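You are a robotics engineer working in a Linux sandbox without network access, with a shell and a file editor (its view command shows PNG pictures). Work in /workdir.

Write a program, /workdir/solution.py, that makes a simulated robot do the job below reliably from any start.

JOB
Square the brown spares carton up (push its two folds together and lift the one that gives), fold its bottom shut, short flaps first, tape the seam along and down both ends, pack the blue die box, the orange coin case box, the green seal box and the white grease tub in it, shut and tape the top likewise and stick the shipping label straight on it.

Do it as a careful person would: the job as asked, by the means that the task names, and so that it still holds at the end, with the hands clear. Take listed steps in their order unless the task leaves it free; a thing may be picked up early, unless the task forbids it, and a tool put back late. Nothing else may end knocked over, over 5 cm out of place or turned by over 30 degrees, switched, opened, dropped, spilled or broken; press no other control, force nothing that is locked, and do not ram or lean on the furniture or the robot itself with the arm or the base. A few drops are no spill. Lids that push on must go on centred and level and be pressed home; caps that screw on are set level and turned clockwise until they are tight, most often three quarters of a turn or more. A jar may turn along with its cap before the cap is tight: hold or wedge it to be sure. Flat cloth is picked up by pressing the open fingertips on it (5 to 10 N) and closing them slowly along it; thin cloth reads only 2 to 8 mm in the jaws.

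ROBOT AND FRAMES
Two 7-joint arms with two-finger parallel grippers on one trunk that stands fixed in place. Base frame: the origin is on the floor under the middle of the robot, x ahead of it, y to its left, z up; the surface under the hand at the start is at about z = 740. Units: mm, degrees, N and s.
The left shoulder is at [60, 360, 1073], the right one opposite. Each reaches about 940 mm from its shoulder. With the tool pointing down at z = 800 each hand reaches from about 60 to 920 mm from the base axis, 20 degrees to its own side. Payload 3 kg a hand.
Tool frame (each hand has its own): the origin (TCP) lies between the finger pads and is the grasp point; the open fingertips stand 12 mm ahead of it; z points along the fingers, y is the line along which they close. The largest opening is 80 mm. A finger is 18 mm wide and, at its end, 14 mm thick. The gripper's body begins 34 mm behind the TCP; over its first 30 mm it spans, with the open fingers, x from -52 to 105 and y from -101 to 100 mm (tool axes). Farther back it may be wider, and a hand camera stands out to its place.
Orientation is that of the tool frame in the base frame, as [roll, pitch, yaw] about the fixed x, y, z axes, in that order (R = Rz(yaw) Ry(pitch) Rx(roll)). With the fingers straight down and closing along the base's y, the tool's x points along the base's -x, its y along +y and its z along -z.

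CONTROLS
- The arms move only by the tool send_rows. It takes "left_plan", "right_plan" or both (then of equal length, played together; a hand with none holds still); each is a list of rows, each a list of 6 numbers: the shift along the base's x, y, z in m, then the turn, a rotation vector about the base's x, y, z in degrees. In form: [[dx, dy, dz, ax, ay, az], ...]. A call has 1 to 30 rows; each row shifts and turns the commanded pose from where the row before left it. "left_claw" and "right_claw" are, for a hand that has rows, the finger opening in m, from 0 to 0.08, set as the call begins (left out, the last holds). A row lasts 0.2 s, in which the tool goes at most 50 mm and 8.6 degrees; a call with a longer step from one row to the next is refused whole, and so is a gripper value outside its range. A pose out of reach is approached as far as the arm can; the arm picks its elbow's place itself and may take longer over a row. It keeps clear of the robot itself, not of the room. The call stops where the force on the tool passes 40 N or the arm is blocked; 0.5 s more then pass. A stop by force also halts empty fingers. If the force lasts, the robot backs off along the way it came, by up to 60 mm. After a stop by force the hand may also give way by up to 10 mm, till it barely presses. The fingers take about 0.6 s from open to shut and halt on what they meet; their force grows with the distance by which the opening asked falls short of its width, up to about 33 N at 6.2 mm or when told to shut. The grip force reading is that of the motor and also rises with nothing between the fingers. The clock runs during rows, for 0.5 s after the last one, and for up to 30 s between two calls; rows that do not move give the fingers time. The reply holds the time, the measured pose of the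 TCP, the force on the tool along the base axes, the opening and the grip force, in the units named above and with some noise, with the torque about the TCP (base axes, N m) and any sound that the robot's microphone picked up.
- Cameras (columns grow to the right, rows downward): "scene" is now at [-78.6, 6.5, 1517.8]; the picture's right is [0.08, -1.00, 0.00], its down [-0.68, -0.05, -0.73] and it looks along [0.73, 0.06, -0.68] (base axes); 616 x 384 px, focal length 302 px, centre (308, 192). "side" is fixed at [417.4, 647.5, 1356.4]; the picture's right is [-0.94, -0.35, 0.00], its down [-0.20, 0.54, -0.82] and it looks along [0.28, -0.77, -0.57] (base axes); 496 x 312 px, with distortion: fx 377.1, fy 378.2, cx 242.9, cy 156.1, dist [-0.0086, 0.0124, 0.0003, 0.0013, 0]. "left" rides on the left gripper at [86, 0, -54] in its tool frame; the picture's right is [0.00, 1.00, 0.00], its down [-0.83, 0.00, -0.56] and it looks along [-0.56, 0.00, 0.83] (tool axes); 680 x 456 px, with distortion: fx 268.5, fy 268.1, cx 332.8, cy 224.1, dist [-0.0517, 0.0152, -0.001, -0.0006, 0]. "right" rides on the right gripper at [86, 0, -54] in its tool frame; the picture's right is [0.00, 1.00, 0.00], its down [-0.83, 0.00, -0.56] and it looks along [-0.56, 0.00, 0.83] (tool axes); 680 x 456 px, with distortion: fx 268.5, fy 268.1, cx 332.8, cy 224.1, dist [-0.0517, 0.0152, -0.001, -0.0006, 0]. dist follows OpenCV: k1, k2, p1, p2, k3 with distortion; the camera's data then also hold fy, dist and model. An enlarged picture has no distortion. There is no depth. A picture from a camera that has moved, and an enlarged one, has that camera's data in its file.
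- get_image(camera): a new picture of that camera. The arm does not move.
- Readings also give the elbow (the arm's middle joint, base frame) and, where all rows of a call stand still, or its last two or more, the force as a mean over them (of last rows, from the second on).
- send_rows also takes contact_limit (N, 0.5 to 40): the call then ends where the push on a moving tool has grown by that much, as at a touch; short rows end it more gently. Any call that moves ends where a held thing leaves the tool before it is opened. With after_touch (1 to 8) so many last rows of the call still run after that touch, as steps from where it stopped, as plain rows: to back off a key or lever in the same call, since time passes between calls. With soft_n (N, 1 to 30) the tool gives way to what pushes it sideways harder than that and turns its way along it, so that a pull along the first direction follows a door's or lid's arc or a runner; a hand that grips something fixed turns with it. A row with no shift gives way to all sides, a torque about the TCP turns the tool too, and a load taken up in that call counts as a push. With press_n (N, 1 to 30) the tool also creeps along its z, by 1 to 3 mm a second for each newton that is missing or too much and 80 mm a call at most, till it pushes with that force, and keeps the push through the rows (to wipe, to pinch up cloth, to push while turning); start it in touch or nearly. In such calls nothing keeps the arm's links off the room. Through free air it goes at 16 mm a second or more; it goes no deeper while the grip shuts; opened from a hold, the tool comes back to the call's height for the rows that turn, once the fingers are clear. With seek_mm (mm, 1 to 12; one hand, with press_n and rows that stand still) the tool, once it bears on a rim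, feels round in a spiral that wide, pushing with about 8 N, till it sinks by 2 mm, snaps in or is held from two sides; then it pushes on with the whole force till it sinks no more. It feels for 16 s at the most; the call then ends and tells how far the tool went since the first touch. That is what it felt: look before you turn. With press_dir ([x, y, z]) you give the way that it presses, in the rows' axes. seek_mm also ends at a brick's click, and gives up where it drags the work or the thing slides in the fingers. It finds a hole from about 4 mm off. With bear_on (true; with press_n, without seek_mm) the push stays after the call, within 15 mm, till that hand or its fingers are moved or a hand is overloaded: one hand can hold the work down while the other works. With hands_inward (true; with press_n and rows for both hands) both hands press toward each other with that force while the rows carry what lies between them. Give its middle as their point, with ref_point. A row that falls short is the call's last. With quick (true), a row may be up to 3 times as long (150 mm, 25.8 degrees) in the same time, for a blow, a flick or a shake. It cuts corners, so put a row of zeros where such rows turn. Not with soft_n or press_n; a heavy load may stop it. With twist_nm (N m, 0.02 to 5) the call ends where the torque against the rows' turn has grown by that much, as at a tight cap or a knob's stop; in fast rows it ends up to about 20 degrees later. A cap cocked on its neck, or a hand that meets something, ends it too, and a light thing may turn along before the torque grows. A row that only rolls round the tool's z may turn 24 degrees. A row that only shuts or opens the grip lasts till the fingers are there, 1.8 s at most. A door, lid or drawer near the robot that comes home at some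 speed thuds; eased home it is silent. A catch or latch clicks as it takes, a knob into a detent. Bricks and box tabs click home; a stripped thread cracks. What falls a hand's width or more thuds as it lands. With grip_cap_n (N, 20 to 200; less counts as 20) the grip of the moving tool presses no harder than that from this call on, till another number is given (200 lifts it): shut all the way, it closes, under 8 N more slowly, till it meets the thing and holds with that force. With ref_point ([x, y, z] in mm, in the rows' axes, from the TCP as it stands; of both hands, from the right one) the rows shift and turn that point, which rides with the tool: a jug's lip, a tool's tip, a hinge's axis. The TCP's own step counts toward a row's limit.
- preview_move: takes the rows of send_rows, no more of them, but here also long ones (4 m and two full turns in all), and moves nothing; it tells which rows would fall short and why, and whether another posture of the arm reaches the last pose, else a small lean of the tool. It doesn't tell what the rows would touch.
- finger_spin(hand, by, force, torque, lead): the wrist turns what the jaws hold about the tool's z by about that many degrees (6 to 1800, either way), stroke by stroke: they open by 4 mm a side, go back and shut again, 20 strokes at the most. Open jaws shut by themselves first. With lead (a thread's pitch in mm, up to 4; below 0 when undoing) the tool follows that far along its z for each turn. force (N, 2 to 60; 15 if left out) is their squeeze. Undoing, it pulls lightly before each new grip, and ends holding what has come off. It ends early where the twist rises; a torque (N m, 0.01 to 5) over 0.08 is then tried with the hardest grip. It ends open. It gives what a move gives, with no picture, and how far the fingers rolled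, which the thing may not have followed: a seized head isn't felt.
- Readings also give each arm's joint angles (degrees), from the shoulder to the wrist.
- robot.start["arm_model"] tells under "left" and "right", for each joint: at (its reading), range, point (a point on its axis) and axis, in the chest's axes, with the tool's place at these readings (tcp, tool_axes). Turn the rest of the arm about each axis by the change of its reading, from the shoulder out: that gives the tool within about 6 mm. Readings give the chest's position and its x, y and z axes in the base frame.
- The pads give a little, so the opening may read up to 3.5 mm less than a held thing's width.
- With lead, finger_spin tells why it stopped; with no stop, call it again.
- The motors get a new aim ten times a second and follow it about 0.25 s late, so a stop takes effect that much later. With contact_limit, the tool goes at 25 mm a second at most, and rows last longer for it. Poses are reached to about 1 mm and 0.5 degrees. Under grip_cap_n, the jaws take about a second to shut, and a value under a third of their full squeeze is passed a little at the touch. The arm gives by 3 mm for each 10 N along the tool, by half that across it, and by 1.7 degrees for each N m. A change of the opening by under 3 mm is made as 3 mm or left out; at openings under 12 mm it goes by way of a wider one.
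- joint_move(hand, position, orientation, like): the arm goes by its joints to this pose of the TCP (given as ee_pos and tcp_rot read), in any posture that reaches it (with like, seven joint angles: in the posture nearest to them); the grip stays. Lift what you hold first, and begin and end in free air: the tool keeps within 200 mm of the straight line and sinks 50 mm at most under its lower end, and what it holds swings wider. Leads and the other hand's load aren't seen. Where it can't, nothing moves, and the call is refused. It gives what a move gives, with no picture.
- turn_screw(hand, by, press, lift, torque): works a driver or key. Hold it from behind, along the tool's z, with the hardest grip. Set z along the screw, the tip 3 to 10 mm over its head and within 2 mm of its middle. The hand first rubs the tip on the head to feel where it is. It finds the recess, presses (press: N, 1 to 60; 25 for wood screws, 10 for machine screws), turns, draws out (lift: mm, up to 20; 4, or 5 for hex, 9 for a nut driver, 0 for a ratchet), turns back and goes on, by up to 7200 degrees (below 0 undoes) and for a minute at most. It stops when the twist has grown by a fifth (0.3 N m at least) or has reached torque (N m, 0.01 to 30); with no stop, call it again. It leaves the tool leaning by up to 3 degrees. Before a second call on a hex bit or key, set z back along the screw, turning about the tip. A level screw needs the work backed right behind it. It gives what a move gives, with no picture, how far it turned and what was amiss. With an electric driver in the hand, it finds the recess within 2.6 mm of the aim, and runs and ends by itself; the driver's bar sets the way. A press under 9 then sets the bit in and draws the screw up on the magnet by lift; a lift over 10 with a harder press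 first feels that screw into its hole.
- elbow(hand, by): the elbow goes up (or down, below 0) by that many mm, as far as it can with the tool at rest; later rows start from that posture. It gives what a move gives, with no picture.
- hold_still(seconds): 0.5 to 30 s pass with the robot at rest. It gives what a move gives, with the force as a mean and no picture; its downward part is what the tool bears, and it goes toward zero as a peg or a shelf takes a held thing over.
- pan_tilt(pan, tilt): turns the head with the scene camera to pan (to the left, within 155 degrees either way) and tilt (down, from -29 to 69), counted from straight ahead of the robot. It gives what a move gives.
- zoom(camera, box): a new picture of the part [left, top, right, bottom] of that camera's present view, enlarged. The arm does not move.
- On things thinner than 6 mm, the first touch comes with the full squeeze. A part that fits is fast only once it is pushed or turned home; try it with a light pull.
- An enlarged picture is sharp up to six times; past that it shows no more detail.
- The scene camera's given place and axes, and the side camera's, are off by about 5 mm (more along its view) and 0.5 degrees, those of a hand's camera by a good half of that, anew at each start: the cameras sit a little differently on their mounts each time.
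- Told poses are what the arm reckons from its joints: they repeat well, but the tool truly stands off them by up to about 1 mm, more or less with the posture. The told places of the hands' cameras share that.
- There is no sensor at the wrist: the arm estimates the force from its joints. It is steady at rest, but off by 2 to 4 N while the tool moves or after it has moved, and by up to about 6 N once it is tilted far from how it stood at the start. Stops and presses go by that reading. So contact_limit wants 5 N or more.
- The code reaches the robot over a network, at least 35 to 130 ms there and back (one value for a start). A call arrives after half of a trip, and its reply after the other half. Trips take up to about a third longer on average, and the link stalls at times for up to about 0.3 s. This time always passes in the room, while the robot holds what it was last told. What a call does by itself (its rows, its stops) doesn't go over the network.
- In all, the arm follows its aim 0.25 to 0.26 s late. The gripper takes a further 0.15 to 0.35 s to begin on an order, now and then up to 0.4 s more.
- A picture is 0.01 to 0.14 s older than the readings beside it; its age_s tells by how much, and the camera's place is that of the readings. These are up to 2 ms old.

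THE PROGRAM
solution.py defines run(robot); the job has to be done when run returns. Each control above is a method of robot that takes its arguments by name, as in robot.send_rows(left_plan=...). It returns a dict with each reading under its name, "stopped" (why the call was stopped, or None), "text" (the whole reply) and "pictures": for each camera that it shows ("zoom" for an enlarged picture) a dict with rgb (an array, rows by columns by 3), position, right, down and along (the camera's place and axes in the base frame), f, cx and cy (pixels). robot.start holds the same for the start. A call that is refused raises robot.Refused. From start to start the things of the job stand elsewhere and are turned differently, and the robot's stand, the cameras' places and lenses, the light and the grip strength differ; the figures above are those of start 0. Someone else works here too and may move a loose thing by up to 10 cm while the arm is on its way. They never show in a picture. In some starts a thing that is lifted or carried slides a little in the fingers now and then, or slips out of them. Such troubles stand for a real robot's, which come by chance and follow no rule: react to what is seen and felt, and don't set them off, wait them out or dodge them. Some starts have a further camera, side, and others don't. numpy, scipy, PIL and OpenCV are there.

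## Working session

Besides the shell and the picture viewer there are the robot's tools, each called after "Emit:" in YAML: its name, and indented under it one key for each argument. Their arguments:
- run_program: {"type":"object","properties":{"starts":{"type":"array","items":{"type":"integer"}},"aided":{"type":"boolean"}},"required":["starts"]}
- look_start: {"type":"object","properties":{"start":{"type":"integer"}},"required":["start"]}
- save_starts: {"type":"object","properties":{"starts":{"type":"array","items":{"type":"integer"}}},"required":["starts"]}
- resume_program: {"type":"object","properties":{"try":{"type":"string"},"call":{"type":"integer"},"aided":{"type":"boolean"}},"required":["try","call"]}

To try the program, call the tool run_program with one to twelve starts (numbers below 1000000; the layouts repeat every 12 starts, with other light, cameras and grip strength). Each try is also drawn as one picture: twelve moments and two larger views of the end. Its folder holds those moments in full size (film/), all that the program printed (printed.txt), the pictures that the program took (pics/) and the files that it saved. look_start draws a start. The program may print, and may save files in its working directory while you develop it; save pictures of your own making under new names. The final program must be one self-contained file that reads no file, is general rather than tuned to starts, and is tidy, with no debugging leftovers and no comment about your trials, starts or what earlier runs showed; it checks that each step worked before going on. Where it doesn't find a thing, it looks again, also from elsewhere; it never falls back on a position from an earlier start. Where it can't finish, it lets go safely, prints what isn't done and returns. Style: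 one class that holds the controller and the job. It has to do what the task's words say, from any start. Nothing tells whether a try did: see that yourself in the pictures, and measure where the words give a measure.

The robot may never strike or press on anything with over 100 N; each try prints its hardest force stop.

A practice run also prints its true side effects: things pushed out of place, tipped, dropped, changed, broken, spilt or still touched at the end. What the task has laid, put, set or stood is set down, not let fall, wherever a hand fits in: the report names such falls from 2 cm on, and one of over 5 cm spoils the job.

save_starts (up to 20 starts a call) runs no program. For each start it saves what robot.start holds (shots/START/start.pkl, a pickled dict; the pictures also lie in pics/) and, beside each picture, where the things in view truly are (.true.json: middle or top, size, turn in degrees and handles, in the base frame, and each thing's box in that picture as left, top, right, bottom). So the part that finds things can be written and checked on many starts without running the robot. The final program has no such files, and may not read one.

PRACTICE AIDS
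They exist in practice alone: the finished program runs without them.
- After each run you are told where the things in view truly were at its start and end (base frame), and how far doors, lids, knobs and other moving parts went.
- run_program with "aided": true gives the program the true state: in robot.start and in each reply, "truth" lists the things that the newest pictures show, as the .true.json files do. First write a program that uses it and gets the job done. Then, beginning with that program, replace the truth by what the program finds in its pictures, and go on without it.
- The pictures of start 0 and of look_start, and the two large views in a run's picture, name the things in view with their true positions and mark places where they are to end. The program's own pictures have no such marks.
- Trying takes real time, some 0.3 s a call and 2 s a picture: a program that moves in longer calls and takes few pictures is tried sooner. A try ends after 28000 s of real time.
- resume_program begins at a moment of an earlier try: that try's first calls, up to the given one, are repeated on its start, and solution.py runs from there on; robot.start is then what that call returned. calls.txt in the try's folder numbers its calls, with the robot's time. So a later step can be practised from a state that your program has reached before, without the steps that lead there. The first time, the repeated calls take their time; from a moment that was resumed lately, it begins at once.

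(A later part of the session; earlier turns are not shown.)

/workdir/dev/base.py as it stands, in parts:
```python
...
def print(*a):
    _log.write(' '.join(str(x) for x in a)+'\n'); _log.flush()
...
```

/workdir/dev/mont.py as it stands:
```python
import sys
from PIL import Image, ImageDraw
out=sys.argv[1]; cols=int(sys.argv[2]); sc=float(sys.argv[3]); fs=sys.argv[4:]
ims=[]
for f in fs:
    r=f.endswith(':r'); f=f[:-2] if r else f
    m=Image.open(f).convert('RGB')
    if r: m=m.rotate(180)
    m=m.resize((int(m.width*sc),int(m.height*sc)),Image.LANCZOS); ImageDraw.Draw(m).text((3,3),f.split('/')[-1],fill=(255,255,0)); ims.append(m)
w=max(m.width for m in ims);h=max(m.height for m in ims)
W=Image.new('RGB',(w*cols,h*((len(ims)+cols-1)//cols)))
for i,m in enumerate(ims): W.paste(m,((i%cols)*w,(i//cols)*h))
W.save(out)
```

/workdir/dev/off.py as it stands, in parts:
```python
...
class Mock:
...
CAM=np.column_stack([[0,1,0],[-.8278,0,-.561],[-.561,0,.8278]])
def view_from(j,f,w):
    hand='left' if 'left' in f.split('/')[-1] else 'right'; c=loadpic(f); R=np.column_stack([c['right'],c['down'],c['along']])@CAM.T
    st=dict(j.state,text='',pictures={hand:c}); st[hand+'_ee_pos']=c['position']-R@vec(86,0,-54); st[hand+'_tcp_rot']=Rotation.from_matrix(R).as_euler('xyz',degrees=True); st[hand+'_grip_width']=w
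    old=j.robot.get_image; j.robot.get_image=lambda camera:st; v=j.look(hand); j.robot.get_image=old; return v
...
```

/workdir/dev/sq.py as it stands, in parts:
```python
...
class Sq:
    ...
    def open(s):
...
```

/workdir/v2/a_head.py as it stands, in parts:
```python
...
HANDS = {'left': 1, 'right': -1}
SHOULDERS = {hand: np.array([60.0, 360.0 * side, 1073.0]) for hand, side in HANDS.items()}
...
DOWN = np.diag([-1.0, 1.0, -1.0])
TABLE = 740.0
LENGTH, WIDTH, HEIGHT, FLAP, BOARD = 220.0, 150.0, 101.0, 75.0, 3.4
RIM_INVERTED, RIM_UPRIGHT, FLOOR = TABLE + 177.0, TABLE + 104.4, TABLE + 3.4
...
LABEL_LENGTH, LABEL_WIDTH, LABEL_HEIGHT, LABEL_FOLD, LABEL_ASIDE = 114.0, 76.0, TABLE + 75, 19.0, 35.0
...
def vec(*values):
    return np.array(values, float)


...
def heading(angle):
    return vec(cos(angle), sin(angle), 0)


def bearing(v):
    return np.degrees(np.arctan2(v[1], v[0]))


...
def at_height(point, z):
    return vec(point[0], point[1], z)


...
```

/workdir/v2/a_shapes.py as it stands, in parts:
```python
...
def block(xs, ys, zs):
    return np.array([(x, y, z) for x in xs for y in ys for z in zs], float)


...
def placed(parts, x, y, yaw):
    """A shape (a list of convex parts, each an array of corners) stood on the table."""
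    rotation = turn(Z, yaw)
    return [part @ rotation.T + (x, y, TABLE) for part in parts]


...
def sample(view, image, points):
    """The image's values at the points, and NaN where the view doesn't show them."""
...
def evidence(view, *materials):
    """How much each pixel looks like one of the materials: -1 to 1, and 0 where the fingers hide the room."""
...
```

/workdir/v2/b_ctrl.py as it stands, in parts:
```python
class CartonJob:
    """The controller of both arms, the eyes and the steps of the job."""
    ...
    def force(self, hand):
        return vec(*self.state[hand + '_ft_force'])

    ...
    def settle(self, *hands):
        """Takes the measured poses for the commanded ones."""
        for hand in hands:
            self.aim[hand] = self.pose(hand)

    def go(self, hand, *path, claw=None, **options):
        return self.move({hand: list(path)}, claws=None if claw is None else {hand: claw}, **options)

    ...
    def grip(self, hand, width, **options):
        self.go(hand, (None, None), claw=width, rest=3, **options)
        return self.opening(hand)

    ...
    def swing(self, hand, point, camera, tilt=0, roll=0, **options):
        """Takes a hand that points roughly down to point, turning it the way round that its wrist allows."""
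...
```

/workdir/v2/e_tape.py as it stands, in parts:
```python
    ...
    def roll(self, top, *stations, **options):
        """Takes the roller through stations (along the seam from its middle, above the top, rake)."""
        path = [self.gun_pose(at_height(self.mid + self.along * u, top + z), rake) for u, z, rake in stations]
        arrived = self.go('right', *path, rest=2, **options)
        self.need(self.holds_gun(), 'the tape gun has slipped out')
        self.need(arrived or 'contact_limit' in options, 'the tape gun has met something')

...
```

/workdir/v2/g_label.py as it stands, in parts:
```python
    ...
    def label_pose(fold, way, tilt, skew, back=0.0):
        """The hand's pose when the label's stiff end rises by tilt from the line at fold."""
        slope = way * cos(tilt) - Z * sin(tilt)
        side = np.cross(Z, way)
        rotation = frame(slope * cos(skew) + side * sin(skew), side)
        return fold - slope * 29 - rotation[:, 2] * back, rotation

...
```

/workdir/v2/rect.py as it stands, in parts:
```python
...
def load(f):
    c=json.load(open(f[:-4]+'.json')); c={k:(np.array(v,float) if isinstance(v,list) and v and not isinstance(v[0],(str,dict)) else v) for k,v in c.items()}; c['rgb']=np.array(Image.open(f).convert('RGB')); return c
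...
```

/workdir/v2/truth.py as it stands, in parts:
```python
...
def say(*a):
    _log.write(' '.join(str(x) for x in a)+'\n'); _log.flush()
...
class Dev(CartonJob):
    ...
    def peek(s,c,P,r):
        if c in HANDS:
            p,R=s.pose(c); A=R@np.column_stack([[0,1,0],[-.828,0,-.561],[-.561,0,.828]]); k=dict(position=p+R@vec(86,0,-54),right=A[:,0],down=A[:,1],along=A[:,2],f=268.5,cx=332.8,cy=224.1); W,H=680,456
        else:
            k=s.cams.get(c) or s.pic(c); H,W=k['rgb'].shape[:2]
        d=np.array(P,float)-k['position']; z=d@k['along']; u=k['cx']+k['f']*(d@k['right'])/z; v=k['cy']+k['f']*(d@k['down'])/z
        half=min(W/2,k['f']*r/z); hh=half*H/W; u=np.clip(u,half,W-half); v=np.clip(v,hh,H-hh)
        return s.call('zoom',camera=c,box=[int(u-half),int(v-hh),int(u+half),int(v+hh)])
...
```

```bash
cd /workdir; dev/lg 056_start16 5 all | cut -c1-200 | head -90
```

```text
== 5 tape the bottom @141 306s
#142 310s swing r[ 720 -560  920] w80 
  gun [ 718.9 -630.6] 10.8 g0.95 err [-3.2 -1.6] 0.8
#144 312s swing r[ 719 -630  829] w80 
  gun [ 715.6 -631.3] 10.3 g0.92 err [-6.5 -2.4] 0.3
#146 313s grip_gun r[ 717 -631  814] w52 
#147 316s grip_gun r[ 718 -631  769] w52 
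#148 318s grip_gun r[ 718 -631  769] w22 
#149 319s rise r[ 717 -630  798] F[ 2  0 -4] w22 
#150 321s swing r[ 700 -479  809] F[ 0  0 -4] w22 
#151 322s lay_tape r[ 700 -449  999] w22 
#152 327s roll r[ 828 -164 1166] w22 
  in hand -0.4 [0.  0.  0.2] true -0.1 [-4.4  0.2  0.6]
#154 330s roll r[ 816 -161 1047] w22 
#155 332s roll r[ 798 -157 1048] F[ 5 -3 -2] w22 
#156 335s roll r[ 797 -157 1088] F[ 6 -2 -3] w22 rip
  listen far end 1 True
#157 338s roll r[ 786 -153 1121] w22 
#158 341s roll r[ 786 -153 1112] w22 rip
#159 342s touch_down l[561 -91 933] e[-0.5 -1.   3.3] F[1 2 5] w50 
#160 343s roll r[ 782 -152 1113] w22 
#161 345s roll r[ 782 -152 1112] F[ 3 -2  6] w22 
#162 350s roll r[ 678 -122 1112] F[ 3 -1  8] w22 rip, rip, rip
  listen far half 3 True
#163 354s hold_beside_ l[596  92 974] w50 
#164 356s hold_beside_ l[641 -45 933] e[0.2 0.  3.4] F[-1  4  6] w60 
#166 366s roll r[ 439  -55 1070] F[ 2 -2  4] w22 rip, riprip, rip, rip
  listen near half 5 True
#167 372s roll r[ 384  -39 1023] e[ 2.1  0.3 -0.5] w22 
#168 375s roll r[ 397  -43 1020] w22 rip
#169 378s roll r[397 -43 979] w22 rip
  listen near end 1 True
   q right [-34  -4  60 161 130  79 -45]
#170 379s roll r[386 -40 984] w22 
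#171 383s roll r[ 418  -49 1071] e[ 2.1  0.4 -0.4] F[ 2 -2 -4] w22 snap
#172 384s roll r[ 432  -53 1161] w22 
#173 388s lay_gun r[ 641 -449 1038] w22 
  in hand 0.2 [-4.2  0.   1.3] true -0.0 [-4.7  0.4  0.9]
#175 391s lay_gun r[ 718 -631  824] w22 
#176 394s lower r[ 718 -631  770] w22 
#177 396s lower r[ 719 -631  770] w52 
#178 398s lay_gun r[ 717 -631  826] w52 
#179 399s swing r[ 678 -631  920] w80 
  gun [ 721.6 -630.9] 10.8 g0.93
#181 403s home l[ 519  270 1080] w80 r[ 521 -490 1080] w80 
#183 410s home l[ 632   70 1002] w80 r[ 632 -300 1002] w80 
  carton [ 658.5 -109.2] -12.7 [] grade 0.94 err u 0.6 v -0.1 yaw -0.7
   carton [642.0, -184.0, 866.0] yaw -12.0 tilt 90 185 | bbf=90 fbf=90 lbf=90 rbf=92 lw=87 rw=87
#186 412s tape_seen l[ 659  188 1002] w80 
#187 414s tape_seen r[ 518 -139 1046] w80 
  cover False [[100.0, 80.0], [100.0, 100.0]]
#189 416s home l[ 639   76 1001] w80 r[ 639 -294 1002] w80 
  carton [ 659.3 -109.7] -12.8 [65.4 58.1  1.2] grade 0.95 err u 1.4 v -0.4 yaw -0.8
   carton [642.0, -184.0, 866.0] yaw -12.0 tilt 90 191 | bbf=90 fbf=90 lbf=90 rbf=92 lw=87 rw=87
#192 421s fold_long_fl l[704  -4 976] w60 r[ 683 -231  976] w60 
#193 423s fold_long_fl l[699 -25 976] F[ 1  5 -2] w60 r[ 688 -210  977] w60 
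#194 426s fold_long_fl l[691 -61 970] F[ 2  5 -2] w60 r[ 697 -174  970] w60 
#195 430s fold_long_fl l[686 -83 934] w60 r[ 702 -151  935] w60 
#196 433s fold_long_fl l[ 700  -23 1034] w60 
#197 437s hold_seam l[578 -42 977] w50 
#198 442s hold_seam l[568 -89 933] e[ 0.5 -0.5  3.3] F[-1  1  6] w50 
#199 444s hold_seam r[ 682 -238 1024] w60 
#200 447s swing r[ 682 -630  921] w80 
  gun [ 721.6 -631.1] 10.9 g0.94 err [-2.5 -1.2] 0.9
#202 449s swing r[ 722 -631  830] w80 
  gun [ 718.4 -631.4] 10.5 g0.89 err [-5.7 -1.5] 0.5
#204 451s grip_gun r[ 720 -631  816] w52 
#205 454s grip_gun r[ 720 -630  770] w52 
#206 456s grip_gun r[ 720 -630  770] F[-1 -1  4] w22 
#207 457s rise r[ 720 -631  800] F[ 1  0 -4] w22 
#208 458s swing r[ 700 -479  810] F[ 1  0 -4] w22 
#209 460s lay_tape r[ 699 -450 1001] w22 
#210 464s roll r[ 836 -148 1169] w22 
  in hand 0.2 [0.  0.  0.7] true 0.3 [-5.   0.2  0.7]
#212 467s roll r[ 825 -148 1048] w22 
#213 470s roll r[ 807 -145 1048] F[ 6 -2 -2] w22 
#214 472s roll r[ 807 -146 1088] F[ 4 -3 -3] w22 rip
  listen far end 1 True
#215 476s roll r[ 796 -142 1121] w22 
#216 478s roll r[ 796 -142 1113] w22 snap, rip
#217 479s touch_down l[568 -90 933] e[ 0.5 -0.7  3.4] w50 
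#218 481s roll r[ 790 -140 1113] w22 
#219 482s roll r[ 790 -140 1113] F[ 3 -2  5] w22 
#220 483s roll r[ 790 -140 1113] e[0.1 0.3 2.5] F[ 3 -2  8] w22 
#221 488s roll r[ 684 -115 1113] e[0.2 1.1 2.6] F[ 4 -2  9] w22 rip, rip, rip
  listen far half 3 True
#222 492s hold_beside_ l[592  94 975] w50 
#223 495s hold_beside_ l[644 -41 933] e[-0.2 -0.2  3.6] F[0 2 8] w60 
#225 504s roll r[ 441  -60 1070] F[ 2 -2  4] w22 rip, riprip, rip, rip
  listen near half 5 True
```

```bash
cd /workdir; d=runs/056_start16; ls $d/pics | grep png | tail -22 | tr '\n' ' '; grep -n cover runs/056_start*/log.txt | cut -c1-120; cat runs/056_start21/printed.txt | tail -5
```

```text
225_right.png 228_left.png 229_right.png 240_right.png 242_right.png 250_right.png 275_right.png 281_right.png 285_left.png 286_right.png 290_right.png 292_left.png 293_right.png 304_right.png 306_right.png 314_right.png 337_right.png 343_right.png 348_left.png 349_right.png 352_right.png 353_scene.png runs/056_start12/log.txt:165:  cover True [[98.0, 100.0], [100.0, 100.0]]
runs/056_start12/log.txt:318:  cover True [[96.0, 90.0], [100.0, 100.0]]
runs/056_start13/log.txt:182:  cover True [[100.0, 100.0], [100.0, 100.0]]
runs/056_start13/log.txt:337:  cover True [[97.0, 100.0], [100.0, 100.0]]
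runs/056_start14/log.txt:165:  cover True [[100.0, 100.0], [100.0, 100.0]]
runs/056_start14/log.txt:333:  cover True [[97.0, 100.0], [100.0, 100.0]]
runs/056_start15/log.txt:191:  cover True [[99.0, 100.0], [100.0, 100.0]]
runs/056_start15/log.txt:345:  cover True [[96.0, 100.0], [100.0, 100.0]]
runs/056_start16/log.txt:189:  cover False [[100.0, 80.0], [100.0, 100.0]]
runs/056_start16/log.txt:251:  cover False [[100.0, 80.0], [100.0, 100.0]]
runs/056_start16/log.txt:312:  cover False [[100.0, 80.0], [100.0, 100.0]]
runs/056_start17/log.txt:167:  cover True [[100.0, 100.0], [100.0, 100.0]]
runs/056_start17/log.txt:320:  cover True [[97.0, 90.0], [100.0, 100.0]]
runs/056_start18/log.txt:190:  cover True [[100.0, 100.0], [100.0, 100.0]]
runs/056_start18/log.txt:344:  cover True [[98.0, 90.0], [100.0, 100.0]]
runs/056_start19/log.txt:164:  cover True [[100.0, 100.0], [100.0, 100.0]]
runs/056_start19/log.txt:317:  cover True [[96.0, 90.0], [100.0, 100.0]]
runs/056_start20/log.txt:181:  cover True [[98.0, 100.0], [100.0, 100.0]]
runs/056_start20/log.txt:335:  cover True [[96.0, 90.0], [100.0, 100.0]]
runs/056_start21/log.txt:201:  cover True [[100.0, 100.0], [100.0, 100.0]]
runs/056_start22/log.txt:214:  cover True [[100.0, 100.0], [100.0, 100.0]]
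runs/056_start22/log.txt:367:  cover True [[96.0, 100.0], [100.0, 100.0]]
```

```bash
cd /workdir; rm -f /tmp/m.png; a=runs/056_start16/pics; grep -c . runs/056_start17/calls.txt; for s in 16 17 13; do grep get_image runs/056_start$s/calls.txt | tail -14 | cut -c1-70 | tr '\n' ';' >/dev/null; done; ls runs/056_start17/pics | grep png | tail -32| tr '\n' ' '; ls runs/056_start13/pics | grep png | tail -12 | tr '\n' ' '; cat dev/off.py | head -70
```

```text
347
200_right.png 203_right.png 212_left.png 213_right.png 221_left.png 222_right.png 226_left.png 241_left.png 245_left.png 259_left.png 263_left.png 276_left.png 280_left.png 293_left.png 297_left.png 298_right.png 306_left.png 307_right.png 318_right.png 320_right.png 329_right.png 351_right.png 358_right.png 363_left.png 364_right.png 367_right.png 369_left.png 376_left.png 377_right.png 379_left.png 392_left.png 393_right.png 349_right.png 373_right.png 379_right.png 384_left.png 385_right.png 388_right.png 390_left.png 397_left.png 398_right.png 400_left.png 413_left.png 414_right.png import sys,glob,json,pickle,time,numpy as np,cv2
src=''.join(open(f).read() for p in 'abcdefg' for f in sorted(glob.glob(f'/workdir/v2/{p}_*.py')))
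exec(src)
np.set_printoptions(precision=1,suppress=True,linewidth=200)
class Mock:
    def __init__(s,k):
        s.start=pickle.load(open(f'/workdir/shots/{k}/start.pkl','rb')); s.T={}
        for f in glob.glob(f'/workdir/shots/{k}/pics/*.true.json'):
            for t in json.load(open(f))['things']: s.T[t['name']]=t
    def get_image(s,camera): return dict(s.start,text='')
def draw(view,shapes,rgb=None):
    im=np.clip(np.exp(np.dstack([view.light+view.red*2/3-view.blue/3,view.light-(view.red+view.blue)/3,view.light+view.blue*2/3-view.red/3]))*95-6,0,255).astype(np.uint8).copy()
    im[~view.open]//=2
    for p in shapes:
        cs,_=cv2.findContours(silhouette(view,p),cv2.RETR_LIST,cv2.CHAIN_APPROX_NONE); cv2.drawContours(im,cs,-1,(255,0,255),1)
    return im
from PIL import Image
def loadpic(f):
    c=json.load(open(f[:-4]+'.json')); c={k:(np.array(v,float) if isinstance(v,list) and v and not isinstance(v[0],(str,dict)) else v) for k,v in c.items()}; c['rgb']=np.array(Image.open(f).convert('RGB')); return c
CAM=np.column_stack([[0,1,0],[-.8278,0,-.561],[-.561,0,.8278]])
def view_from(j,f,w):
    hand='left' if 'left' in f.split('/')[-1] else 'right'; c=loadpic(f); R=np.column_stack([c['right'],c['down'],c['along']])@CAM.T
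    st=dict(j.state,text='',pictures={hand:c}); st[hand+'_ee_pos']=c['position']-R@vec(86,0,-54); st[hand+'_tcp_rot']=Rotation.from_matrix(R).as_euler('xyz',degrees=True); st[hand+'_grip_width']=w
    old=j.robot.get_image; j.robot.get_image=lambda camera:st; v=j.look(hand); j.robot.get_image=old; return v
def sheet(ims,cols,scale=1,out='/tmp/m.png'):
    ims=[cv2.resize(i,None,fx=scale,fy=scale,interpolation=cv2.INTER_AREA) for i in ims]; ims+=[ims[0]*0]*(-len(ims)%cols)
    Image.fromarray(np.vstack([np.hstack(ims[i:i+cols]) for i in range(0,len(ims),cols)])).save(out)
```

```bash
cd /workdir; rm -f /tmp/m.png; python3 dev/mont.py /tmp/m.png 2 1 runs/056_start16/pics/225_right.png runs/056_start16/pics/352_right.png runs/056_start17/pics/203_right.png runs/056_start17/pics/367_right.png
```

```text
(no output)
```

View /tmp/m.png

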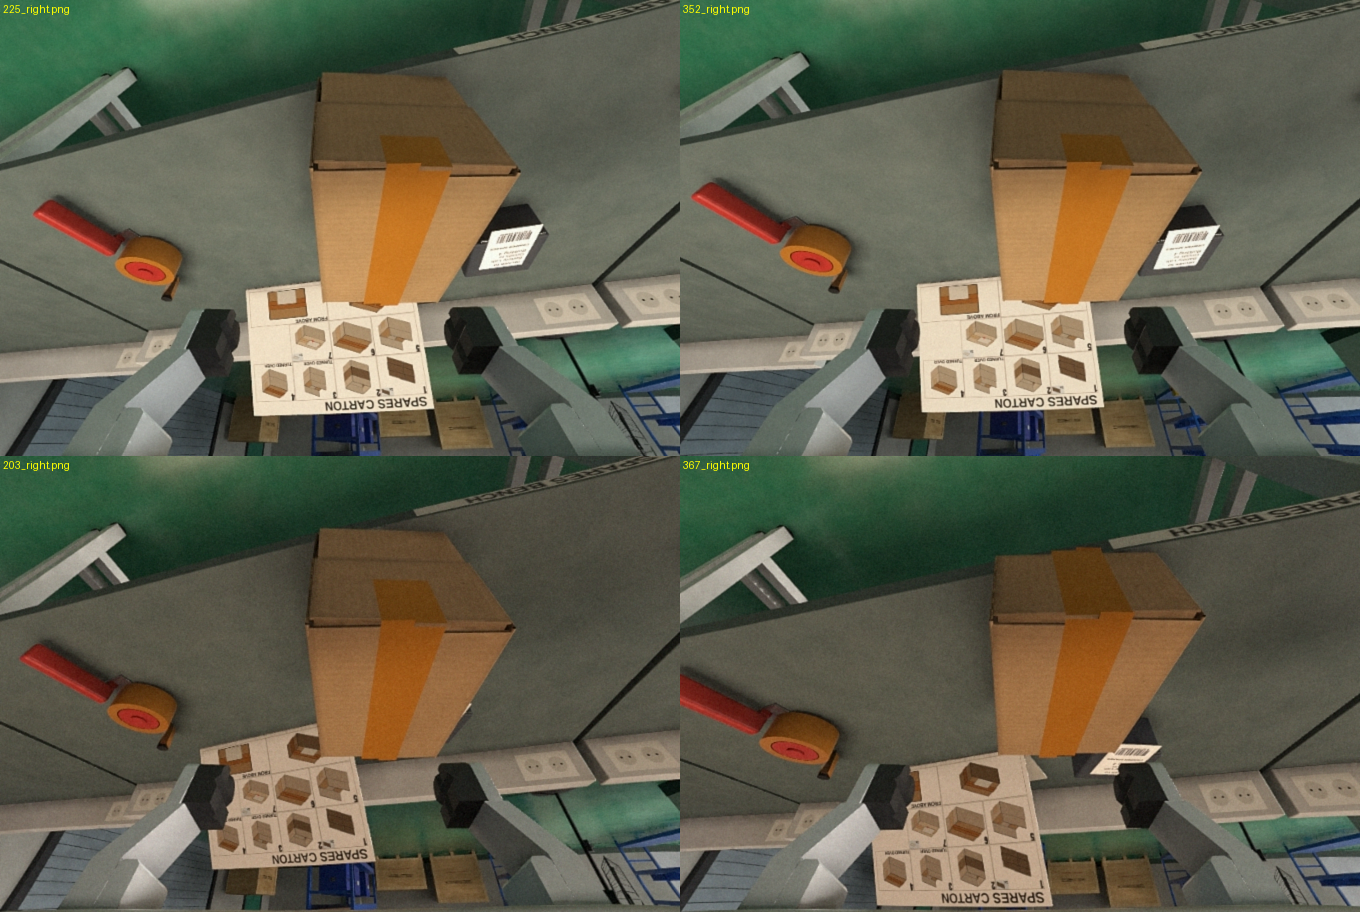

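```bash
cd /workdir; for s in 12 13 14 15 16 17 18 19 20 21 22; do echo "-- $s"; grep -B3 -A3 -m1 "listen near end" runs/056_start$s/log.txt | cut -c1-110 | grep -v listen; done 2>/dev/null | head -90
```

```text
-- 12
#143 314s roll r[ 388  -45 1023] F[ 7  1 -5] w22 
#144 316s roll r[ 401  -48 1020] F[ 1  2 -5] w22 rip
#145 319s roll r[402 -49 979] F[ 2  1 -4] w22 rip, rip
   q right [-41  -3  65 160 127  80 -45]
#146 321s roll r[390 -46 985] F[ 6  1 -5] w22 
#147 324s roll r[ 422  -54 1071] F[ 5  2 -5] w22 snap
-- 13
#161 370s roll r[ 437  -37 1022] F[ 2  1 -4] w22 
#162 373s roll r[ 450  -40 1020] F[-5  3 -4] w22 rip
#163 376s roll r[450 -39 978] F[-2  3 -4] w22 rip
   q right [-71  -5  98 155 136  72 -43]
#164 378s roll r[440 -38 983] w22 
#165 381s roll r[ 470  -46 1068] F[ 0  2 -4] w22 snap
-- 14
#144 328s roll r[ 379  -32 1023] F[ 3  2 -4] w22 
#145 330s roll r[ 392  -36 1021] F[-3  3 -5] w22 rip
#146 333s roll r[392 -36 980] F[-1  2 -4] w22 rip, rip
   q right [-21  -5  50 162 134  77 -46]
#147 335s roll r[382 -34 985] F[ 2  2 -6] w22 
#148 338s roll r[ 414  -43 1073] F[ 2  2 -6] w22 snap
-- 15
#169 374s roll r[ 380  -41 1024] F[-1  0 -4] w22 
#170 377s roll r[ 393  -43 1022] F[-6  1 -4] w22 rip
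#171 380s roll r[394 -44 980] F[-4  2 -4] w22 rip
   q right [-36  -6  63 162 131  80 -44]
#172 382s roll r[383 -41 985] F[-1 -1 -5] w22 
#173 385s roll r[ 415  -49 1072] F[-1  1 -5] w22 snap
-- 16
#167 372s roll r[ 384  -39 1023] e[ 2.1  0.3 -0.5] w22 
#168 375s roll r[ 397  -43 1020] w22 rip
#169 378s roll r[397 -43 979] w22 rip
   q right [-34  -4  60 161 130  79 -45]
#170 379s roll r[386 -40 984] w22 
#171 383s roll r[ 418  -49 1071] e[ 2.1  0.4 -0.4] F[ 2 -2 -4] w22 snap
-- 17
#146 328s roll r[ 391  -42 1022] w22 
#147 330s roll r[ 404  -45 1018] F[-7  1 -2] w22 rip
#148 333s roll r[403 -45 977] F[-5 -2  0] w22 rip
   q right [-28  -1  53 160 128  78 -46]
#149 335s roll r[394 -43 982] e[ 2.5 -0.6 -0.3] w22 
#150 338s roll r[ 422  -50 1068] e[ 2.2 -0.6  0.7] w22 snap
-- 18
#168 359s roll r[ 380  -36 1024] w22 
#169 362s roll r[ 394  -40 1021] F[-4  1 -3] w22 rip
#170 364s roll r[394 -40 980] F[-4  1 -2] w22 rip
   q right [-27  -5  55 162 133  78 -46]
#171 366s roll r[383 -36 985] w22 
#172 370s roll r[ 415  -46 1072] w22 snap
-- 19
#144 329s roll r[ 383  -43 1024] F[-2 -1 -6] w22 
#145 332s roll r[ 396  -46 1021] F[-8  1 -6] w22 rip
#146 335s roll r[396 -47 980] F[-6  0 -4] w22 rip
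   q right [-30  -5  56 162 129  79 -45]
#147 336s roll r[386 -44 985] F[-2 -2 -5] w22 
#148 340s roll r[ 417  -52 1072] F[-3  0 -7] w22 snap
-- 20
#159 350s roll r[ 377  -46 1024] F[-1  4 -2] w22 
#160 352s roll r[ 390  -49 1022] e[-2.6 -0.6 -0.5] F[-6  5 -4] w22 rip
#161 355s roll r[391 -50 980] F[-6  7 -4] w22 rip
   q right [-14  -4  40 162 129  79 -45]
#162 357s roll r[380 -47 985] F[-1  3 -5] w22 
#163 360s roll r[ 413  -56 1074] F[-1  4 -5] w22 snap
-- 21
#179 380s roll r[ 392  -43 1022] F[-7 -5 -2] w22 
#180 383s roll r[ 406  -45 1020] e[-2.3  2.  -0.7] F[-11   0  -4] w22 rip
#181 386s roll r[406 -46 978] e[-2.6  1.4 -0.6] F[-10  -1  -1] w22 rip, rip
   q right [-13  -1  37 159 127  78 -46]
#182 387s roll r[395 -43 983] F[-4 -4 -4] w22 
#183 390s roll r[ 425  -52 1069] F[-7 -4 -5] w22 snap
-- 22
#187 406s roll r[ 377  -40 1024] w22 
#188 409s roll r[ 391  -43 1022] F[-4  1 -2] w22 rip
#189 412s roll r[392 -43 980] w22 
   q right [-12  -6  40 163 134  76 -46]
#190 413s roll r[378 -40 980] e[ 2.1 -1.7 -0.6] w22 
#191 418s roll r[ 396  -44 1022] F[-6  2 -1] w22 
```

View /workdir/runs/056_start16/film.png

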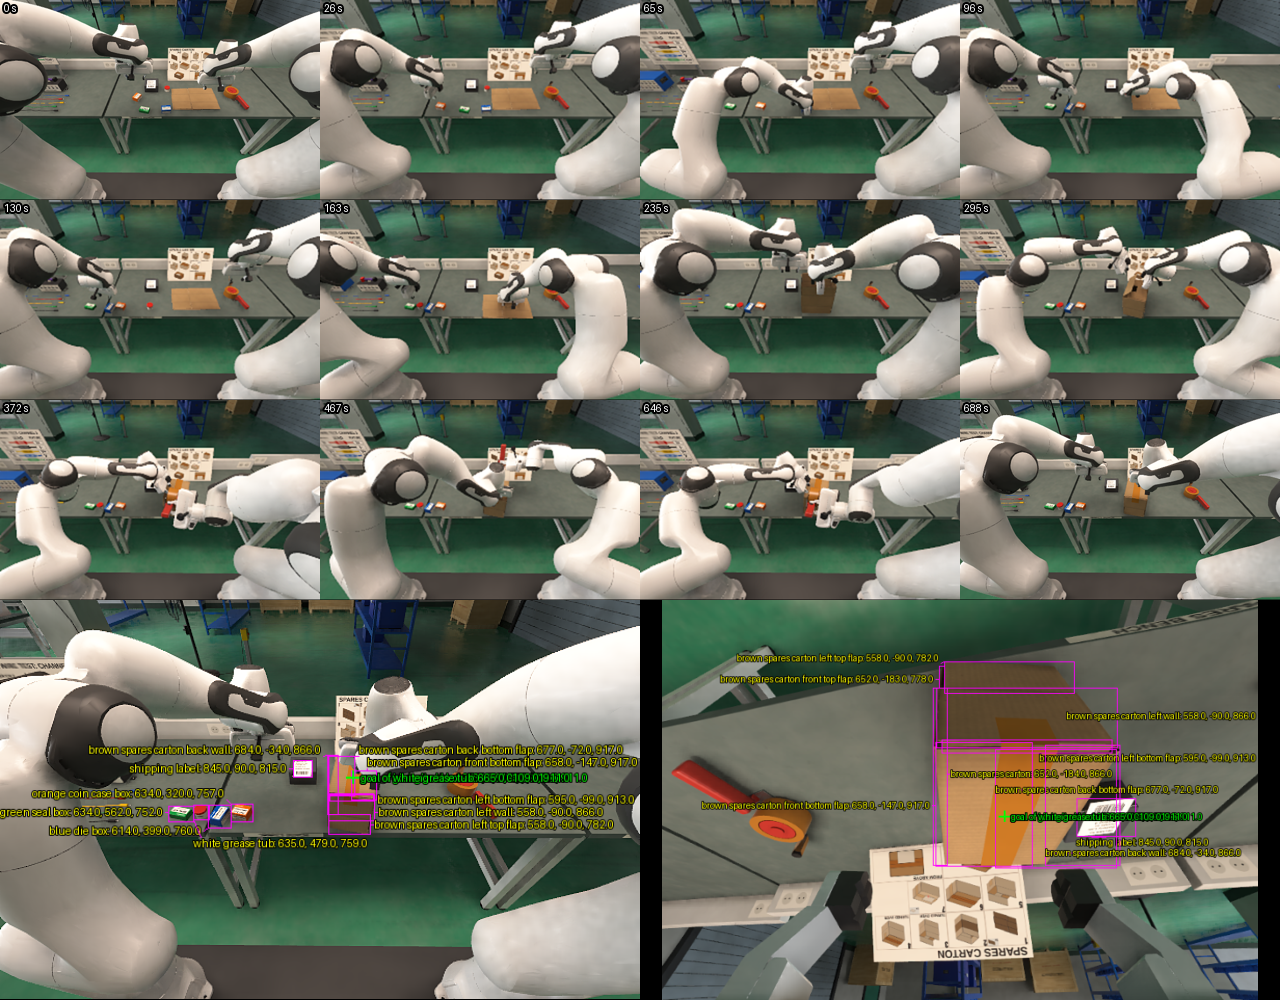

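```bash
cd /workdir; grep -n "near\|cover" runs/055_start{4,11,0,1}/log.txt | cut -c1-150; grep -A12 "listen near half" runs/056_start16/log.txt | cut -c1-120 | tail -32
```

```text
runs/055_start4/log.txt:172:  listen near half 5 True
runs/055_start4/log.txt:176:  listen near end 0 False
runs/055_start4/log.txt:180:  listen near end 0 False
runs/055_start4/log.txt:184:  listen near end 0 False
runs/055_start4/log.txt:239:  listen near half 5 True
runs/055_start4/log.txt:243:  listen near end 0 False
runs/055_start4/log.txt:247:  listen near end 0 False
runs/055_start4/log.txt:251:  listen near end 0 False
runs/055_start4/log.txt:306:  listen near half 5 True
runs/055_start4/log.txt:310:  listen near end 0 False
runs/055_start4/log.txt:314:  listen near end 0 False
runs/055_start4/log.txt:318:  listen near end 0 False
runs/055_start11/log.txt:176:  listen near half 5 True
runs/055_start11/log.txt:180:  listen near end 0 False
runs/055_start11/log.txt:184:  listen near end 0 False
runs/055_start11/log.txt:188:  listen near end 0 False
runs/055_start11/log.txt:243:  listen near half 5 True
runs/055_start11/log.txt:247:  listen near end 1 True
runs/055_start11/log.txt:264:  cover 0.75
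runs/055_start11/log.txt:302:  listen near half 5 True
runs/055_start11/log.txt:306:  listen near end 0 True
runs/055_start11/log.txt:321:  cover 0.76
runs/055_start0/log.txt:145:  listen near half 5 True
runs/055_start0/log.txt:149:  listen near end 1 True
runs/055_start0/log.txt:166:  cover 0.90
runs/055_start0/log.txt:305:  listen near half 5 True
runs/055_start0/log.txt:309:  listen near end 2 True
runs/055_start0/log.txt:326:  cover 0.77
runs/055_start0/log.txt:365:  listen near half 5 True
runs/055_start0/log.txt:369:  listen near end 2 True
runs/055_start0/log.txt:387:  cover 0.80
runs/055_start1/log.txt:165:  listen near half 5 True
runs/055_start1/log.txt:169:  listen near end 1 True
runs/055_start1/log.txt:186:  cover 0.80
runs/055_start1/log.txt:324:  listen near half 5 True
runs/055_start1/log.txt:328:  listen near end 2 True
runs/055_start1/log.txt:345:  cover 0.72
runs/055_start1/log.txt:384:  listen near half 5 True
runs/055_start1/log.txt:388:  listen near end 2 True
runs/055_start1/log.txt:405:  cover 0.73
runs/055_start1/log.txt:443:  listen near half 5 True
runs/055_start1/log.txt:447:  listen near end 2 True
runs/055_start1/log.txt:464:  cover 0.73
#173 388s lay_gun r[ 641 -449 1038] w22 
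  in hand 0.2 [-4.2  0.   1.3] true -0.0 [-4.7  0.4  0.9]
#175 391s lay_gun r[ 718 -631  824] w22 
#176 394s lower r[ 718 -631  770] w22 
--
  listen near half 5 True
#226 511s roll r[ 384  -48 1023] w22 
#227 513s roll r[ 398  -50 1021] e[-2.7  1.5 -0. ] w22 rip
#228 516s roll r[398 -51 980] e[-2.4  1.   0.6] w22 rip
  listen near end 1 True
   q right [-58 -19  84 162 132  91 -37]
#229 518s roll r[388 -48 984] w22 
#230 521s roll r[ 419  -56 1071] w22 snap
#231 523s roll r[ 433  -58 1161] w22 
#232 527s lay_gun r[ 638 -449 1039] e[-2.   0.6 -0.7] w22 
  in hand 0.3 [-3.9  0.   1.8] true 0.2 [-6.   0.6  0.9]
#234 529s lay_gun r[ 714 -631  825] e[-2.9 -0.  -0.6] w22 
#235 533s lower r[ 716 -631  770] w22 
--
  listen near half 5 True
#284 646s roll r[ 387  -50 1023] w22 
#285 648s roll r[ 400  -54 1020] w22 rip
#286 651s roll r[401 -53 979] w22 
  listen near end 0 True
   q right [  1  -1  21 160 123  78 -46]
#287 653s roll r[389 -51 984] w22 
#288 656s roll r[ 421  -58 1071] w22 snap
#289 658s roll r[ 436  -61 1161] w22 
#290 662s lay_gun r[ 639 -450 1039] w22 
  in hand 0.3 [-4.2  0.   1.4] true 0.3 [-4.7  0.3  0.7]
#292 664s lay_gun r[ 716 -631  826] w22 
#293 668s lower r[ 716 -631  770] w22 
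```

```bash
cd /workdir; cat > dev/tabs.py <<'E'
exec(open('/workdir/dev/off.py').read())
import re,os
pre=sys.argv[1]
j=CartonJob(Mock(0)); ims=[]
for d in sorted(glob.glob(f'/workdir/runs/{pre}_start*'),key=lambda s:int(s.split('start')[1])):
    L=open(d+'/log.txt').read().split('\n')
    calls=open(d+'/calls.txt').read().split('\n')
    for i,l in enumerate(L):
        if l.startswith('  cover'):
            c=next(x for x in L[i::-1] if x.startswith('  carton [')); m=re.match(r'  carton \[\s*(\S+)\s+(\S+)\s*\] (\S+)',c); mid=vec(float(m[1]),float(m[2]),740); yaw=float(m[3])
            tr=next(x for x in L[i::-1] if x.startswith('   carton [')); 
            z=float(L[i-1].split(']')[0].split()[-1]); top=920.4 if z>1010 else 847.8
            pos=np.array([float(x) for x in L[i-1].split('r[')[1].split(']')[0].split()])
            best=None
            for f in glob.glob(d+'/pics/*_right.json'):
                c=json.load(open(f)); R=np.column_stack([c['right'],c['down'],c['along']])@CAM.T; p=np.array(c['position'])-R@vec(86,0,-54); e=np.linalg.norm(p-pos)
                if best is None or e<best[0]: best=e,f
            j.mount['right']=pickle.load(open(d+'/cp5.pkl','rb'))['mount']['right']; j.table_tone=pickle.load(open(d+'/cp5.pkl','rb'))['table_tone']
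            v=view_from(j,best[1][:-5]+'.png',80); ev=evidence(v,'tape')
            pts=block((-113.4,),np.arange(-12,13,4.),top-740-np.arange(0,110.)); P=placed([pts],*mid[:2],yaw)[0]
            s=(sample(v,ev,P).reshape(7,110)>0).mean(axis=0)>0.5
            k=10
            while k<109 and s[k:k+3].any(): k+=1
            print(d[-7:],'bottom' if top>900 else 'top',k,tr.split('|')[1][-30:])
E
python3 dev/tabs.py 056
```

```text
start12 bottom 63 f=90 rbf=94? ftf=2 lw=88 rw=88
start12 top 109 f=90 ltf=91 rtf=90 lw=88 rw=88
start13 bottom 61 f=90 lbf=90 rbf=94 lw=87 rw=87
start13 top 109 f=90 ltf=90 rtf=90 lw=87 rw=87
start14 bottom 62 f=90 lbf=90 rbf=91 lw=87 rw=87
start14 top 109 f=90 ltf=90 rtf=90 lw=88 rw=88
start15 bottom 65 f=90 lbf=90 rbf=92 lw=87 rw=87
start15 top 109 f=90 ltf=90 rtf=90 lw=88 rw=88
start16 bottom 40 f=90 lbf=90 rbf=92 lw=87 rw=87
start16 bottom 40 f=90 lbf=90 rbf=92 lw=87 rw=87
start16 bottom 41 f=90 lbf=90 rbf=92 lw=87 rw=87
start17 bottom 62 f=90 lbf=90 rbf=92 lw=88 rw=88
start17 top 109 f=90 ltf=91 rtf=90 lw=88 rw=88
start18 bottom 60 f=90 lbf=90 rbf=92 lw=88 rw=88
start18 top 109 f=90 ltf=91 rtf=90 lw=88 rw=88
start19 bottom 61 =90 lbf=90 rbf=92? lw=88 rw=88
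start19 top 109 f=90 ltf=92 rtf=90 lw=88 rw=88
start20 bottom 63 =90 lbf=90 rbf=92? lw=88 rw=88
start20 top 109 f=90 ltf=90 rtf=90 lw=88 rw=88
start21 bottom 63 f=88 lbf=90 rbf=92 lw=87 rw=87
start22 bottom 61 89 lbf=90 rbf=92? lw=87 rw=87?
start22 top 109 f=90 ltf=90 rtf=90 lw=88 rw=88
```

```bash
cd /workdir; for s in 12 13 14 15 16 17 18 19 20 21 22; do echo "$s: $(grep 'in hand' runs/056_start$s/log.txt | cut -c10-75 | tr '\n' '|')"; done; for s in 4 11; do echo "$s: $(grep 'in hand' runs/055_start$s/log.txt | cut -c10-75 | tr '\n' '|')"; done;  grep -A14 -m1 "listen near half" runs/055_start4/log.txt | cut -c1-120
```

```text
12:  0.1 [0.  0.  0.3] true -0.0 [-4.2 -0.3 -0.1]| -0.0 [-4.2  0.   1. ] true -0.4 [-4.6 -0.2  0. ]| 0.1 [0.  0.  0.5] true 0.0 [-4.8 -0.1 -0.1]| 0.2 [-1.9  0.   0.3] true 0.1 [-4.7  0.6 -0.2]|
13:  7.3 [ 0.   0.  -0.1] true 7.3 [-2.9 -0.4  1.3]| 7.3 [-1.7  0.   0.6] true 7.2 [-2.9  1.   1.3]| 6.9 [ 0.   0.  -2.1] true 7.3 [-2.4 -0.8 -0.3]| 6.8 [ 1.2  0.  -1. ] true 6.9 [-3.3  0.5 -0.7]|
14:  0.9 [0.  0.  1.6] true 0.9 [-6.2  0.6  1. ]| 0.7 [-5.8  0.   2.2] true 0.8 [-8.  -0.   0.8]| 0.1 [0.  0.  0.7] true 0.1 [-6.6  0.4  0.2]| 0.5 [-3.3  0.   1.2] true 0.3 [-9.8 -0.6 -0.2]|
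15:  -0.3 [ 0.   0.  -1.2] true -0.4 [-6.4 -0.5 -0.6]| 0.1 [-4.8  0.  -0.3] true -0.5 [-5.3  0.4 -0. ]| -0.1 [ 0.   0.  -1.8] true -0.2 [-4.2  0.  -1.4]| 0.2 [-1.7  0.  -0.1] true 0.0 [-3.4  0.6 -0.4]|
16:  -0.4 [0.  0.  0.2] true -0.1 [-4.4  0.2  0.6]| 0.2 [-4.2  0.   1.3] true -0.0 [-4.7  0.4  0.9]| 0.2 [0.  0.  0.7] true 0.3 [-5.   0.2  0.7]| 0.3 [-3.9  0.   1.8] true 0.2 [-6.   0.6  0.9]| 0.0 [ 0.   0.  -0.1] true 0.5 [-5.4 -0.2  0.7]| 0.3 [-4.2  0.   1.4] true 0.3 [-4.7  0.3  0.7]|
17:  -0.5 [ 0.   0.  -0.3] true -0.3 [-3.2 -1.2  1.3]| -0.5 [-0.3  0.   0.5] true -0.4 [-3.5  1.   0.6]| 0.1 [ 0.   0.  -0.2] true -0.1 [-4.  -1.   0.5]| -0.1 [-0.6  0.  -0. ] true 0.2 [-3.8  0.8  0.3]|
18:  -0.2 [0.  0.  1.6] true -0.4 [-5.8  0.2  1.5]| -0.5 [-5.   0.   2.1] true -0.3 [-5.3 -0.6  1.4]| -0.4 [0.  0.  0.1] true -0.0 [-2.4 -0.6 -0.1]| 0.2 [0.9 0.  1.3] true 0.1 [-2.   0.   0.9]|
19:  0.4 [0.  0.  1.3] true 0.6 [-4.7  0.1  0.6]| 0.2 [-4.1  0.   1.9] true 0.3 [-5.3 -0.9  1.1]| -0.2 [ 0.   0.  -0.2] true -0.2 [-3.5  0.2 -0.3]| 0.2 [-0.9  0.   0.7] true -0.5 [-4.  -0.4 -0.5]|
20:  0.6 [0.  0.  1.8] true 0.2 [-6.5  0.5  1.9]| 0.4 [-5.9  0.   1.7] true 0.5 [-7.9  0.6  1. ]| 0.4 [0.  0.  1.1] true 0.6 [-3.8  0.7  1.2]| 0.3 [-2.4  0.   1.1] true -0.2 [-4.7  0.6  0.9]|
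21:  -0.2 [0.  0.  0.4] true 0.3 [-0.5 -0.   0.1]| -0.4 [-2.7  0.   0.6] true 0.3 [-1.3 -0.1  0.7]|
22:  2.6 [0. 0. 1.] true 2.2 [-5.   0.4  1.5]| 2.7 [-6.6  0.   1.5] true 2.6 [-5.3  0.2  1.8]| 0.1 [ 0.   0.  -1.1] true 0.1 [-4.2 -0.  -0.7]| -0.1 [-2.1  0.  -0.8] true 0.4 [-3.7  0.2 -0.8]|
4:  0.4 [0.  0.  0.7] true 0.5 [-5.2 -0.5  0.8]| 0.7 [-5.3  0.   1.9] true 0.7 [-8.5  0.3  1.1]| 0.2 [0.  0.  0.2] true 0.2 [-6.3 -0.4  0.2]| 0.6 [-5.3  0.   2.1] true 0.3 [-8.7  0.9  1.4]| 0.1 [0.  0.  1.7] true 0.3 [-5.7 -0.3  2.4]| 0.7 [-5.2  0.   3.4] true 0.5 [-8.2  0.1  2.3]|
11:  0.0 [0. 0. 0.] true 0.1 [-5.6  0.4  0.2]| 8.2 [-6.7  0.   0.8] true 8.3 [-8.4  0.8  2.1]| 0.4 [0.  0.  1.2] true 0.3 [-5.2  0.1  1.2]| 0.6 [-4.7  0.   1.8] true 0.5 [-7.   0.3  1.1]| 0.3 [0.  0.  2.1] true 0.5 [-5.5 -0.5  2.4]| 0.7 [-4.8  0.   3.3] true 0.9 [-6.8  0.4  2.4]|
  listen near half 5 True
#173 378s roll r[ 410  -45 1057] w22 
#174 380s roll r[ 425  -50 1054] F[-7  1 -3] w22 
#175 383s roll r[ 425  -49 1013] F[-6  0 -2] w22 
  listen near end 0 False
#176 385s roll r[ 410  -45 1013] w22 
#177 390s roll r[ 430  -51 1054] F[-8 -1 -3] w23 
#178 394s roll r[ 430  -51 1013] F[-5 -1 -4] w23 
  listen near end 0 False
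#179 395s roll r[ 410  -46 1013] F[-1 -1 -4] w23 
#180 401s roll r[ 435  -53 1055] F[-8  2 -4] w23 rip
#181 404s roll r[ 435  -53 1013] F[-6  1 -2] w23 
  listen near end 0 False
#182 406s roll r[ 409  -47 1013] w23 
#183 407s roll r[ 408  -45 1013] w23 
```

```bash
cd /workdir; python3 - <<'E'
import pickle,glob,numpy as np
for s in range(12,24):
    for cp in (5,):
        try: st=pickle.load(open(f'/workdir/runs/056_start{s}/cp{cp}.pkl','rb'))
        except Exception as e: print(s,'x'); continue
    L=[l for l in open(f'/workdir/runs/056_start{s}/log.txt').read().split('== 5')[0].split('\n') if l.startswith('   carton [')]
    print(s,round(st['yaw']),st['mid'].round(),L[-1][:110])
E
cat runs/056_start16/printed.txt | tail -20
```

```text
12 -14 [ 659. -114.  740.]    carton [638.0, -189.0, 866.0] yaw -14.0 tilt 90 109 | lbf=86 rbf=94 lw=88 rw=88
13 -16 [ 704. -114.  740.]    carton [681.0, -187.0, 866.0] yaw -16.0 tilt 90 127 | lbf=95 rbf=96 lw=87 rw=87
14 -16 [ 649. -111.  740.]    carton [628.0, -187.0, 866.0] yaw -16.0 tilt 90 110 | lbf=93 rbf=95 lw=87 rw=87
15 -15 [ 651. -115.  740.]    carton [631.0, -190.0, 866.0] yaw -15.0 tilt 90 135 | lbf=87 rbf=93 lw=88 rw=88
16 -16 [ 652. -115.  740.]    carton [631.0, -188.0, 866.0] yaw -16.0 tilt 90 133 | lbf=90 rbf=94 lw=87 rw=87
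17 -15 [ 656. -116.  740.]    carton [632.0, -187.0, 866.0] yaw -15.0 tilt 90 108 | lbf=88 rbf=94 lw=87 rw=87
18 -17 [ 650. -114.  740.]    carton [628.0, -188.0, 866.0] yaw -16.0 tilt 90 134 | lbf=95 rbf=96 lw=87 rw=87
19 -15 [ 655. -114.  740.]    carton [635.0, -188.0, 866.0] yaw -14.0 tilt 90 110 | lbf=88 rbf=92 lw=88 rw=88
20 -15 [ 652. -114.  740.]    carton [634.0, -187.0, 866.0] yaw -14.0 tilt 90 125 | lbf=87 rbf=92 lw=88 rw=88
21 -15 [ 664. -114.  740.]    carton [642.0, -188.0, 866.0] yaw -15.0 tilt 90 133 | lbf=89 rbf=92 lw=88 rw=88
22 -16 [ 649. -114.  740.]    carton [631.0, -188.0, 866.0] yaw -15.0 tilt 90 153 | lbf=88 rbf=93 lw=88 rw=88
23 -16 [ 657. -112.  740.]    carton [634.0, -187.0, 866.0] yaw -16.0 tilt 90 108 | lbf=93 rbf=95 lw=87 rw=87
```

```bash
cd /workdir; sed -n '164,169p' runs/056_start16/calls.txt | cut -c1-100; sed -n '321,325p' runs/056_start12/calls.txt | cut -c1-100; grep -n "carton \[" runs/056_start16/log.txt | sed -n 7,10p | cut -c1-150
cat > dev/st.py <<'E'
import pickle,base64,sys
def st(run,cp,**k):
    d=pickle.load(open(f'/workdir/runs/{run}/cp{cp}.pkl','rb')); d.update(k); return base64.b64encode(pickle.dumps(d)).decode()
E
python3 - <<'E'
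exec(open('/workdir/dev/st.py').read())
import numpy as np
a=st('056_start16',5,gun_shift=np.array([-4.2,0,0.2]),gun_droop=-0.4,load=('right','gun'))
b=st('056_start12',10)
open('/workdir/v2/x11.py','w').write(f'''
def load(robot,s):
    j=Dev(robot); vars(j).update(pickle.loads(base64.b64decode(s))); j.settle(*HANDS); return j
def near(robot):
    j=load(robot,{a!r}); top=RIM_INVERTED+BOARD; end=LENGTH/2+BOARD
    j.aim['left']=(j.aim['left'][0]-3.4*Z,j.aim['left'][1])
    def rep():
        j.peek('scene',at_height(j.mid-end*j.along,top-20),130)
        g=j.T['red tape gun']; w=j.T['carton left wall']; c=j.T['carton']
        say('   gun',g['t'],g['centre'],g['handles'],g['yaw'],g['tilt'],'wall',w['t'],w['centre'],w['yaw'],w['tilt'],w.get('now'),'c',c['centre'],c['yaw'],c['tilt'],'F',j.force('right'),j.force('left'),j.state['right_moment'])
    rep()
    j.roll(top, (-end - 4, 9, 37), (-end - 16, 5, 31), (-end - 19, -6, 26), step=3, spin=2); rep()
    wall=end+12
    j.roll(top,(-wall-8,-8,26),step=3); rep()
    for z in (-8,-20,-30,-40,-50,-60,-70):
        j.roll(top,(-wall+8,z,26),step=4.5); rep()
    j.roll(top, (-end - 20, -70, 28), step=5); rep()
    j.roll(top, (-end - 60, -72, 48), (-end - 110, -60, 70), (-end - 165, -30, 90), step=20, spin=6)
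    j.roll(top, (-end - 150, 60, 90))
    j.go('right', (vec(640, -450, TABLE + 300), DOWN), rest=1); rep()
def lab(robot):
    j=load(robot,{b!r}); top=RIM_UPRIGHT+BOARD; u=j.along
    fold,way=vec(820.2,261.5,815),heading(-5.1); skew=max(0.0, bearing(fold - SHOULDERS['left']) + 30 - bearing(way))
    place = at_height(j.mid + LABEL_ASIDE * j.across - LABEL_FOLD * u, top)
    j.swing('right',at_height(j.mid-170*j.across+40*u,top+50),270+j.yaw,-40,claw=80)
    def rep():
        j.peek('right',place+20*Z,110); t=j.T['shipping label']; say('   label',t['t'],j.n,vec(*t['centre'])-place,t['yaw'],t['tilt'],t['foot_top_z'])
    rep()
    for ahead, above, tilt in ((29, 64, 35), (27, 56, 35), (17, 45, 38), (8, 30, 44), (2, 14, 50), (0, 2, 53)):
        j.go('left',j.label_pose(place + ahead * u + above * Z, u, tilt,skew),step=3,spin=3); rep()
    j.grip('left',14); rep()
    for back in (8,16,30,60):
        j.go('left', j.label_pose(place + 2 * Z, u, 53,skew, back), step=4); rep()
def run(robot):
    try: (near if robot.start['time']<500 else lab)(robot)
    except Exception: say(traceback.format_exc()[-700:])
''')
E
v2/mk x11.py
```

```text
164 356.5 s send_rows
165 361.3 s send_rows
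166 365.8 s send_rows
167 372.2 s send_rows
168 374.6 s send_rows
169 377.6 s send_rows
321 728.6 s send_rows
322 731.8 s send_rows
323 736.8 s send_rows
324 740.9 s send_rows
325 745.1 s send_rows
129:  carton [ 652.1 -115. ] -15.6 [-0.2  1.2  2.6] grade 0.99 err u 0.2 v -0.7 yaw 0.4
130:   carton [631.0, -188.0, 866.0] yaw -16.0 tilt 90 133 | lbf=90 rbf=94 lw=87 rw=87
185:  carton [ 658.5 -109.2] -12.7 [] grade 0.94 err u 0.6 v -0.1 yaw -0.7
186:   carton [642.0, -184.0, 866.0] yaw -12.0 tilt 90 185 | bbf=90 fbf=90 lbf=90 rbf=92 lw=87 rw=87
```

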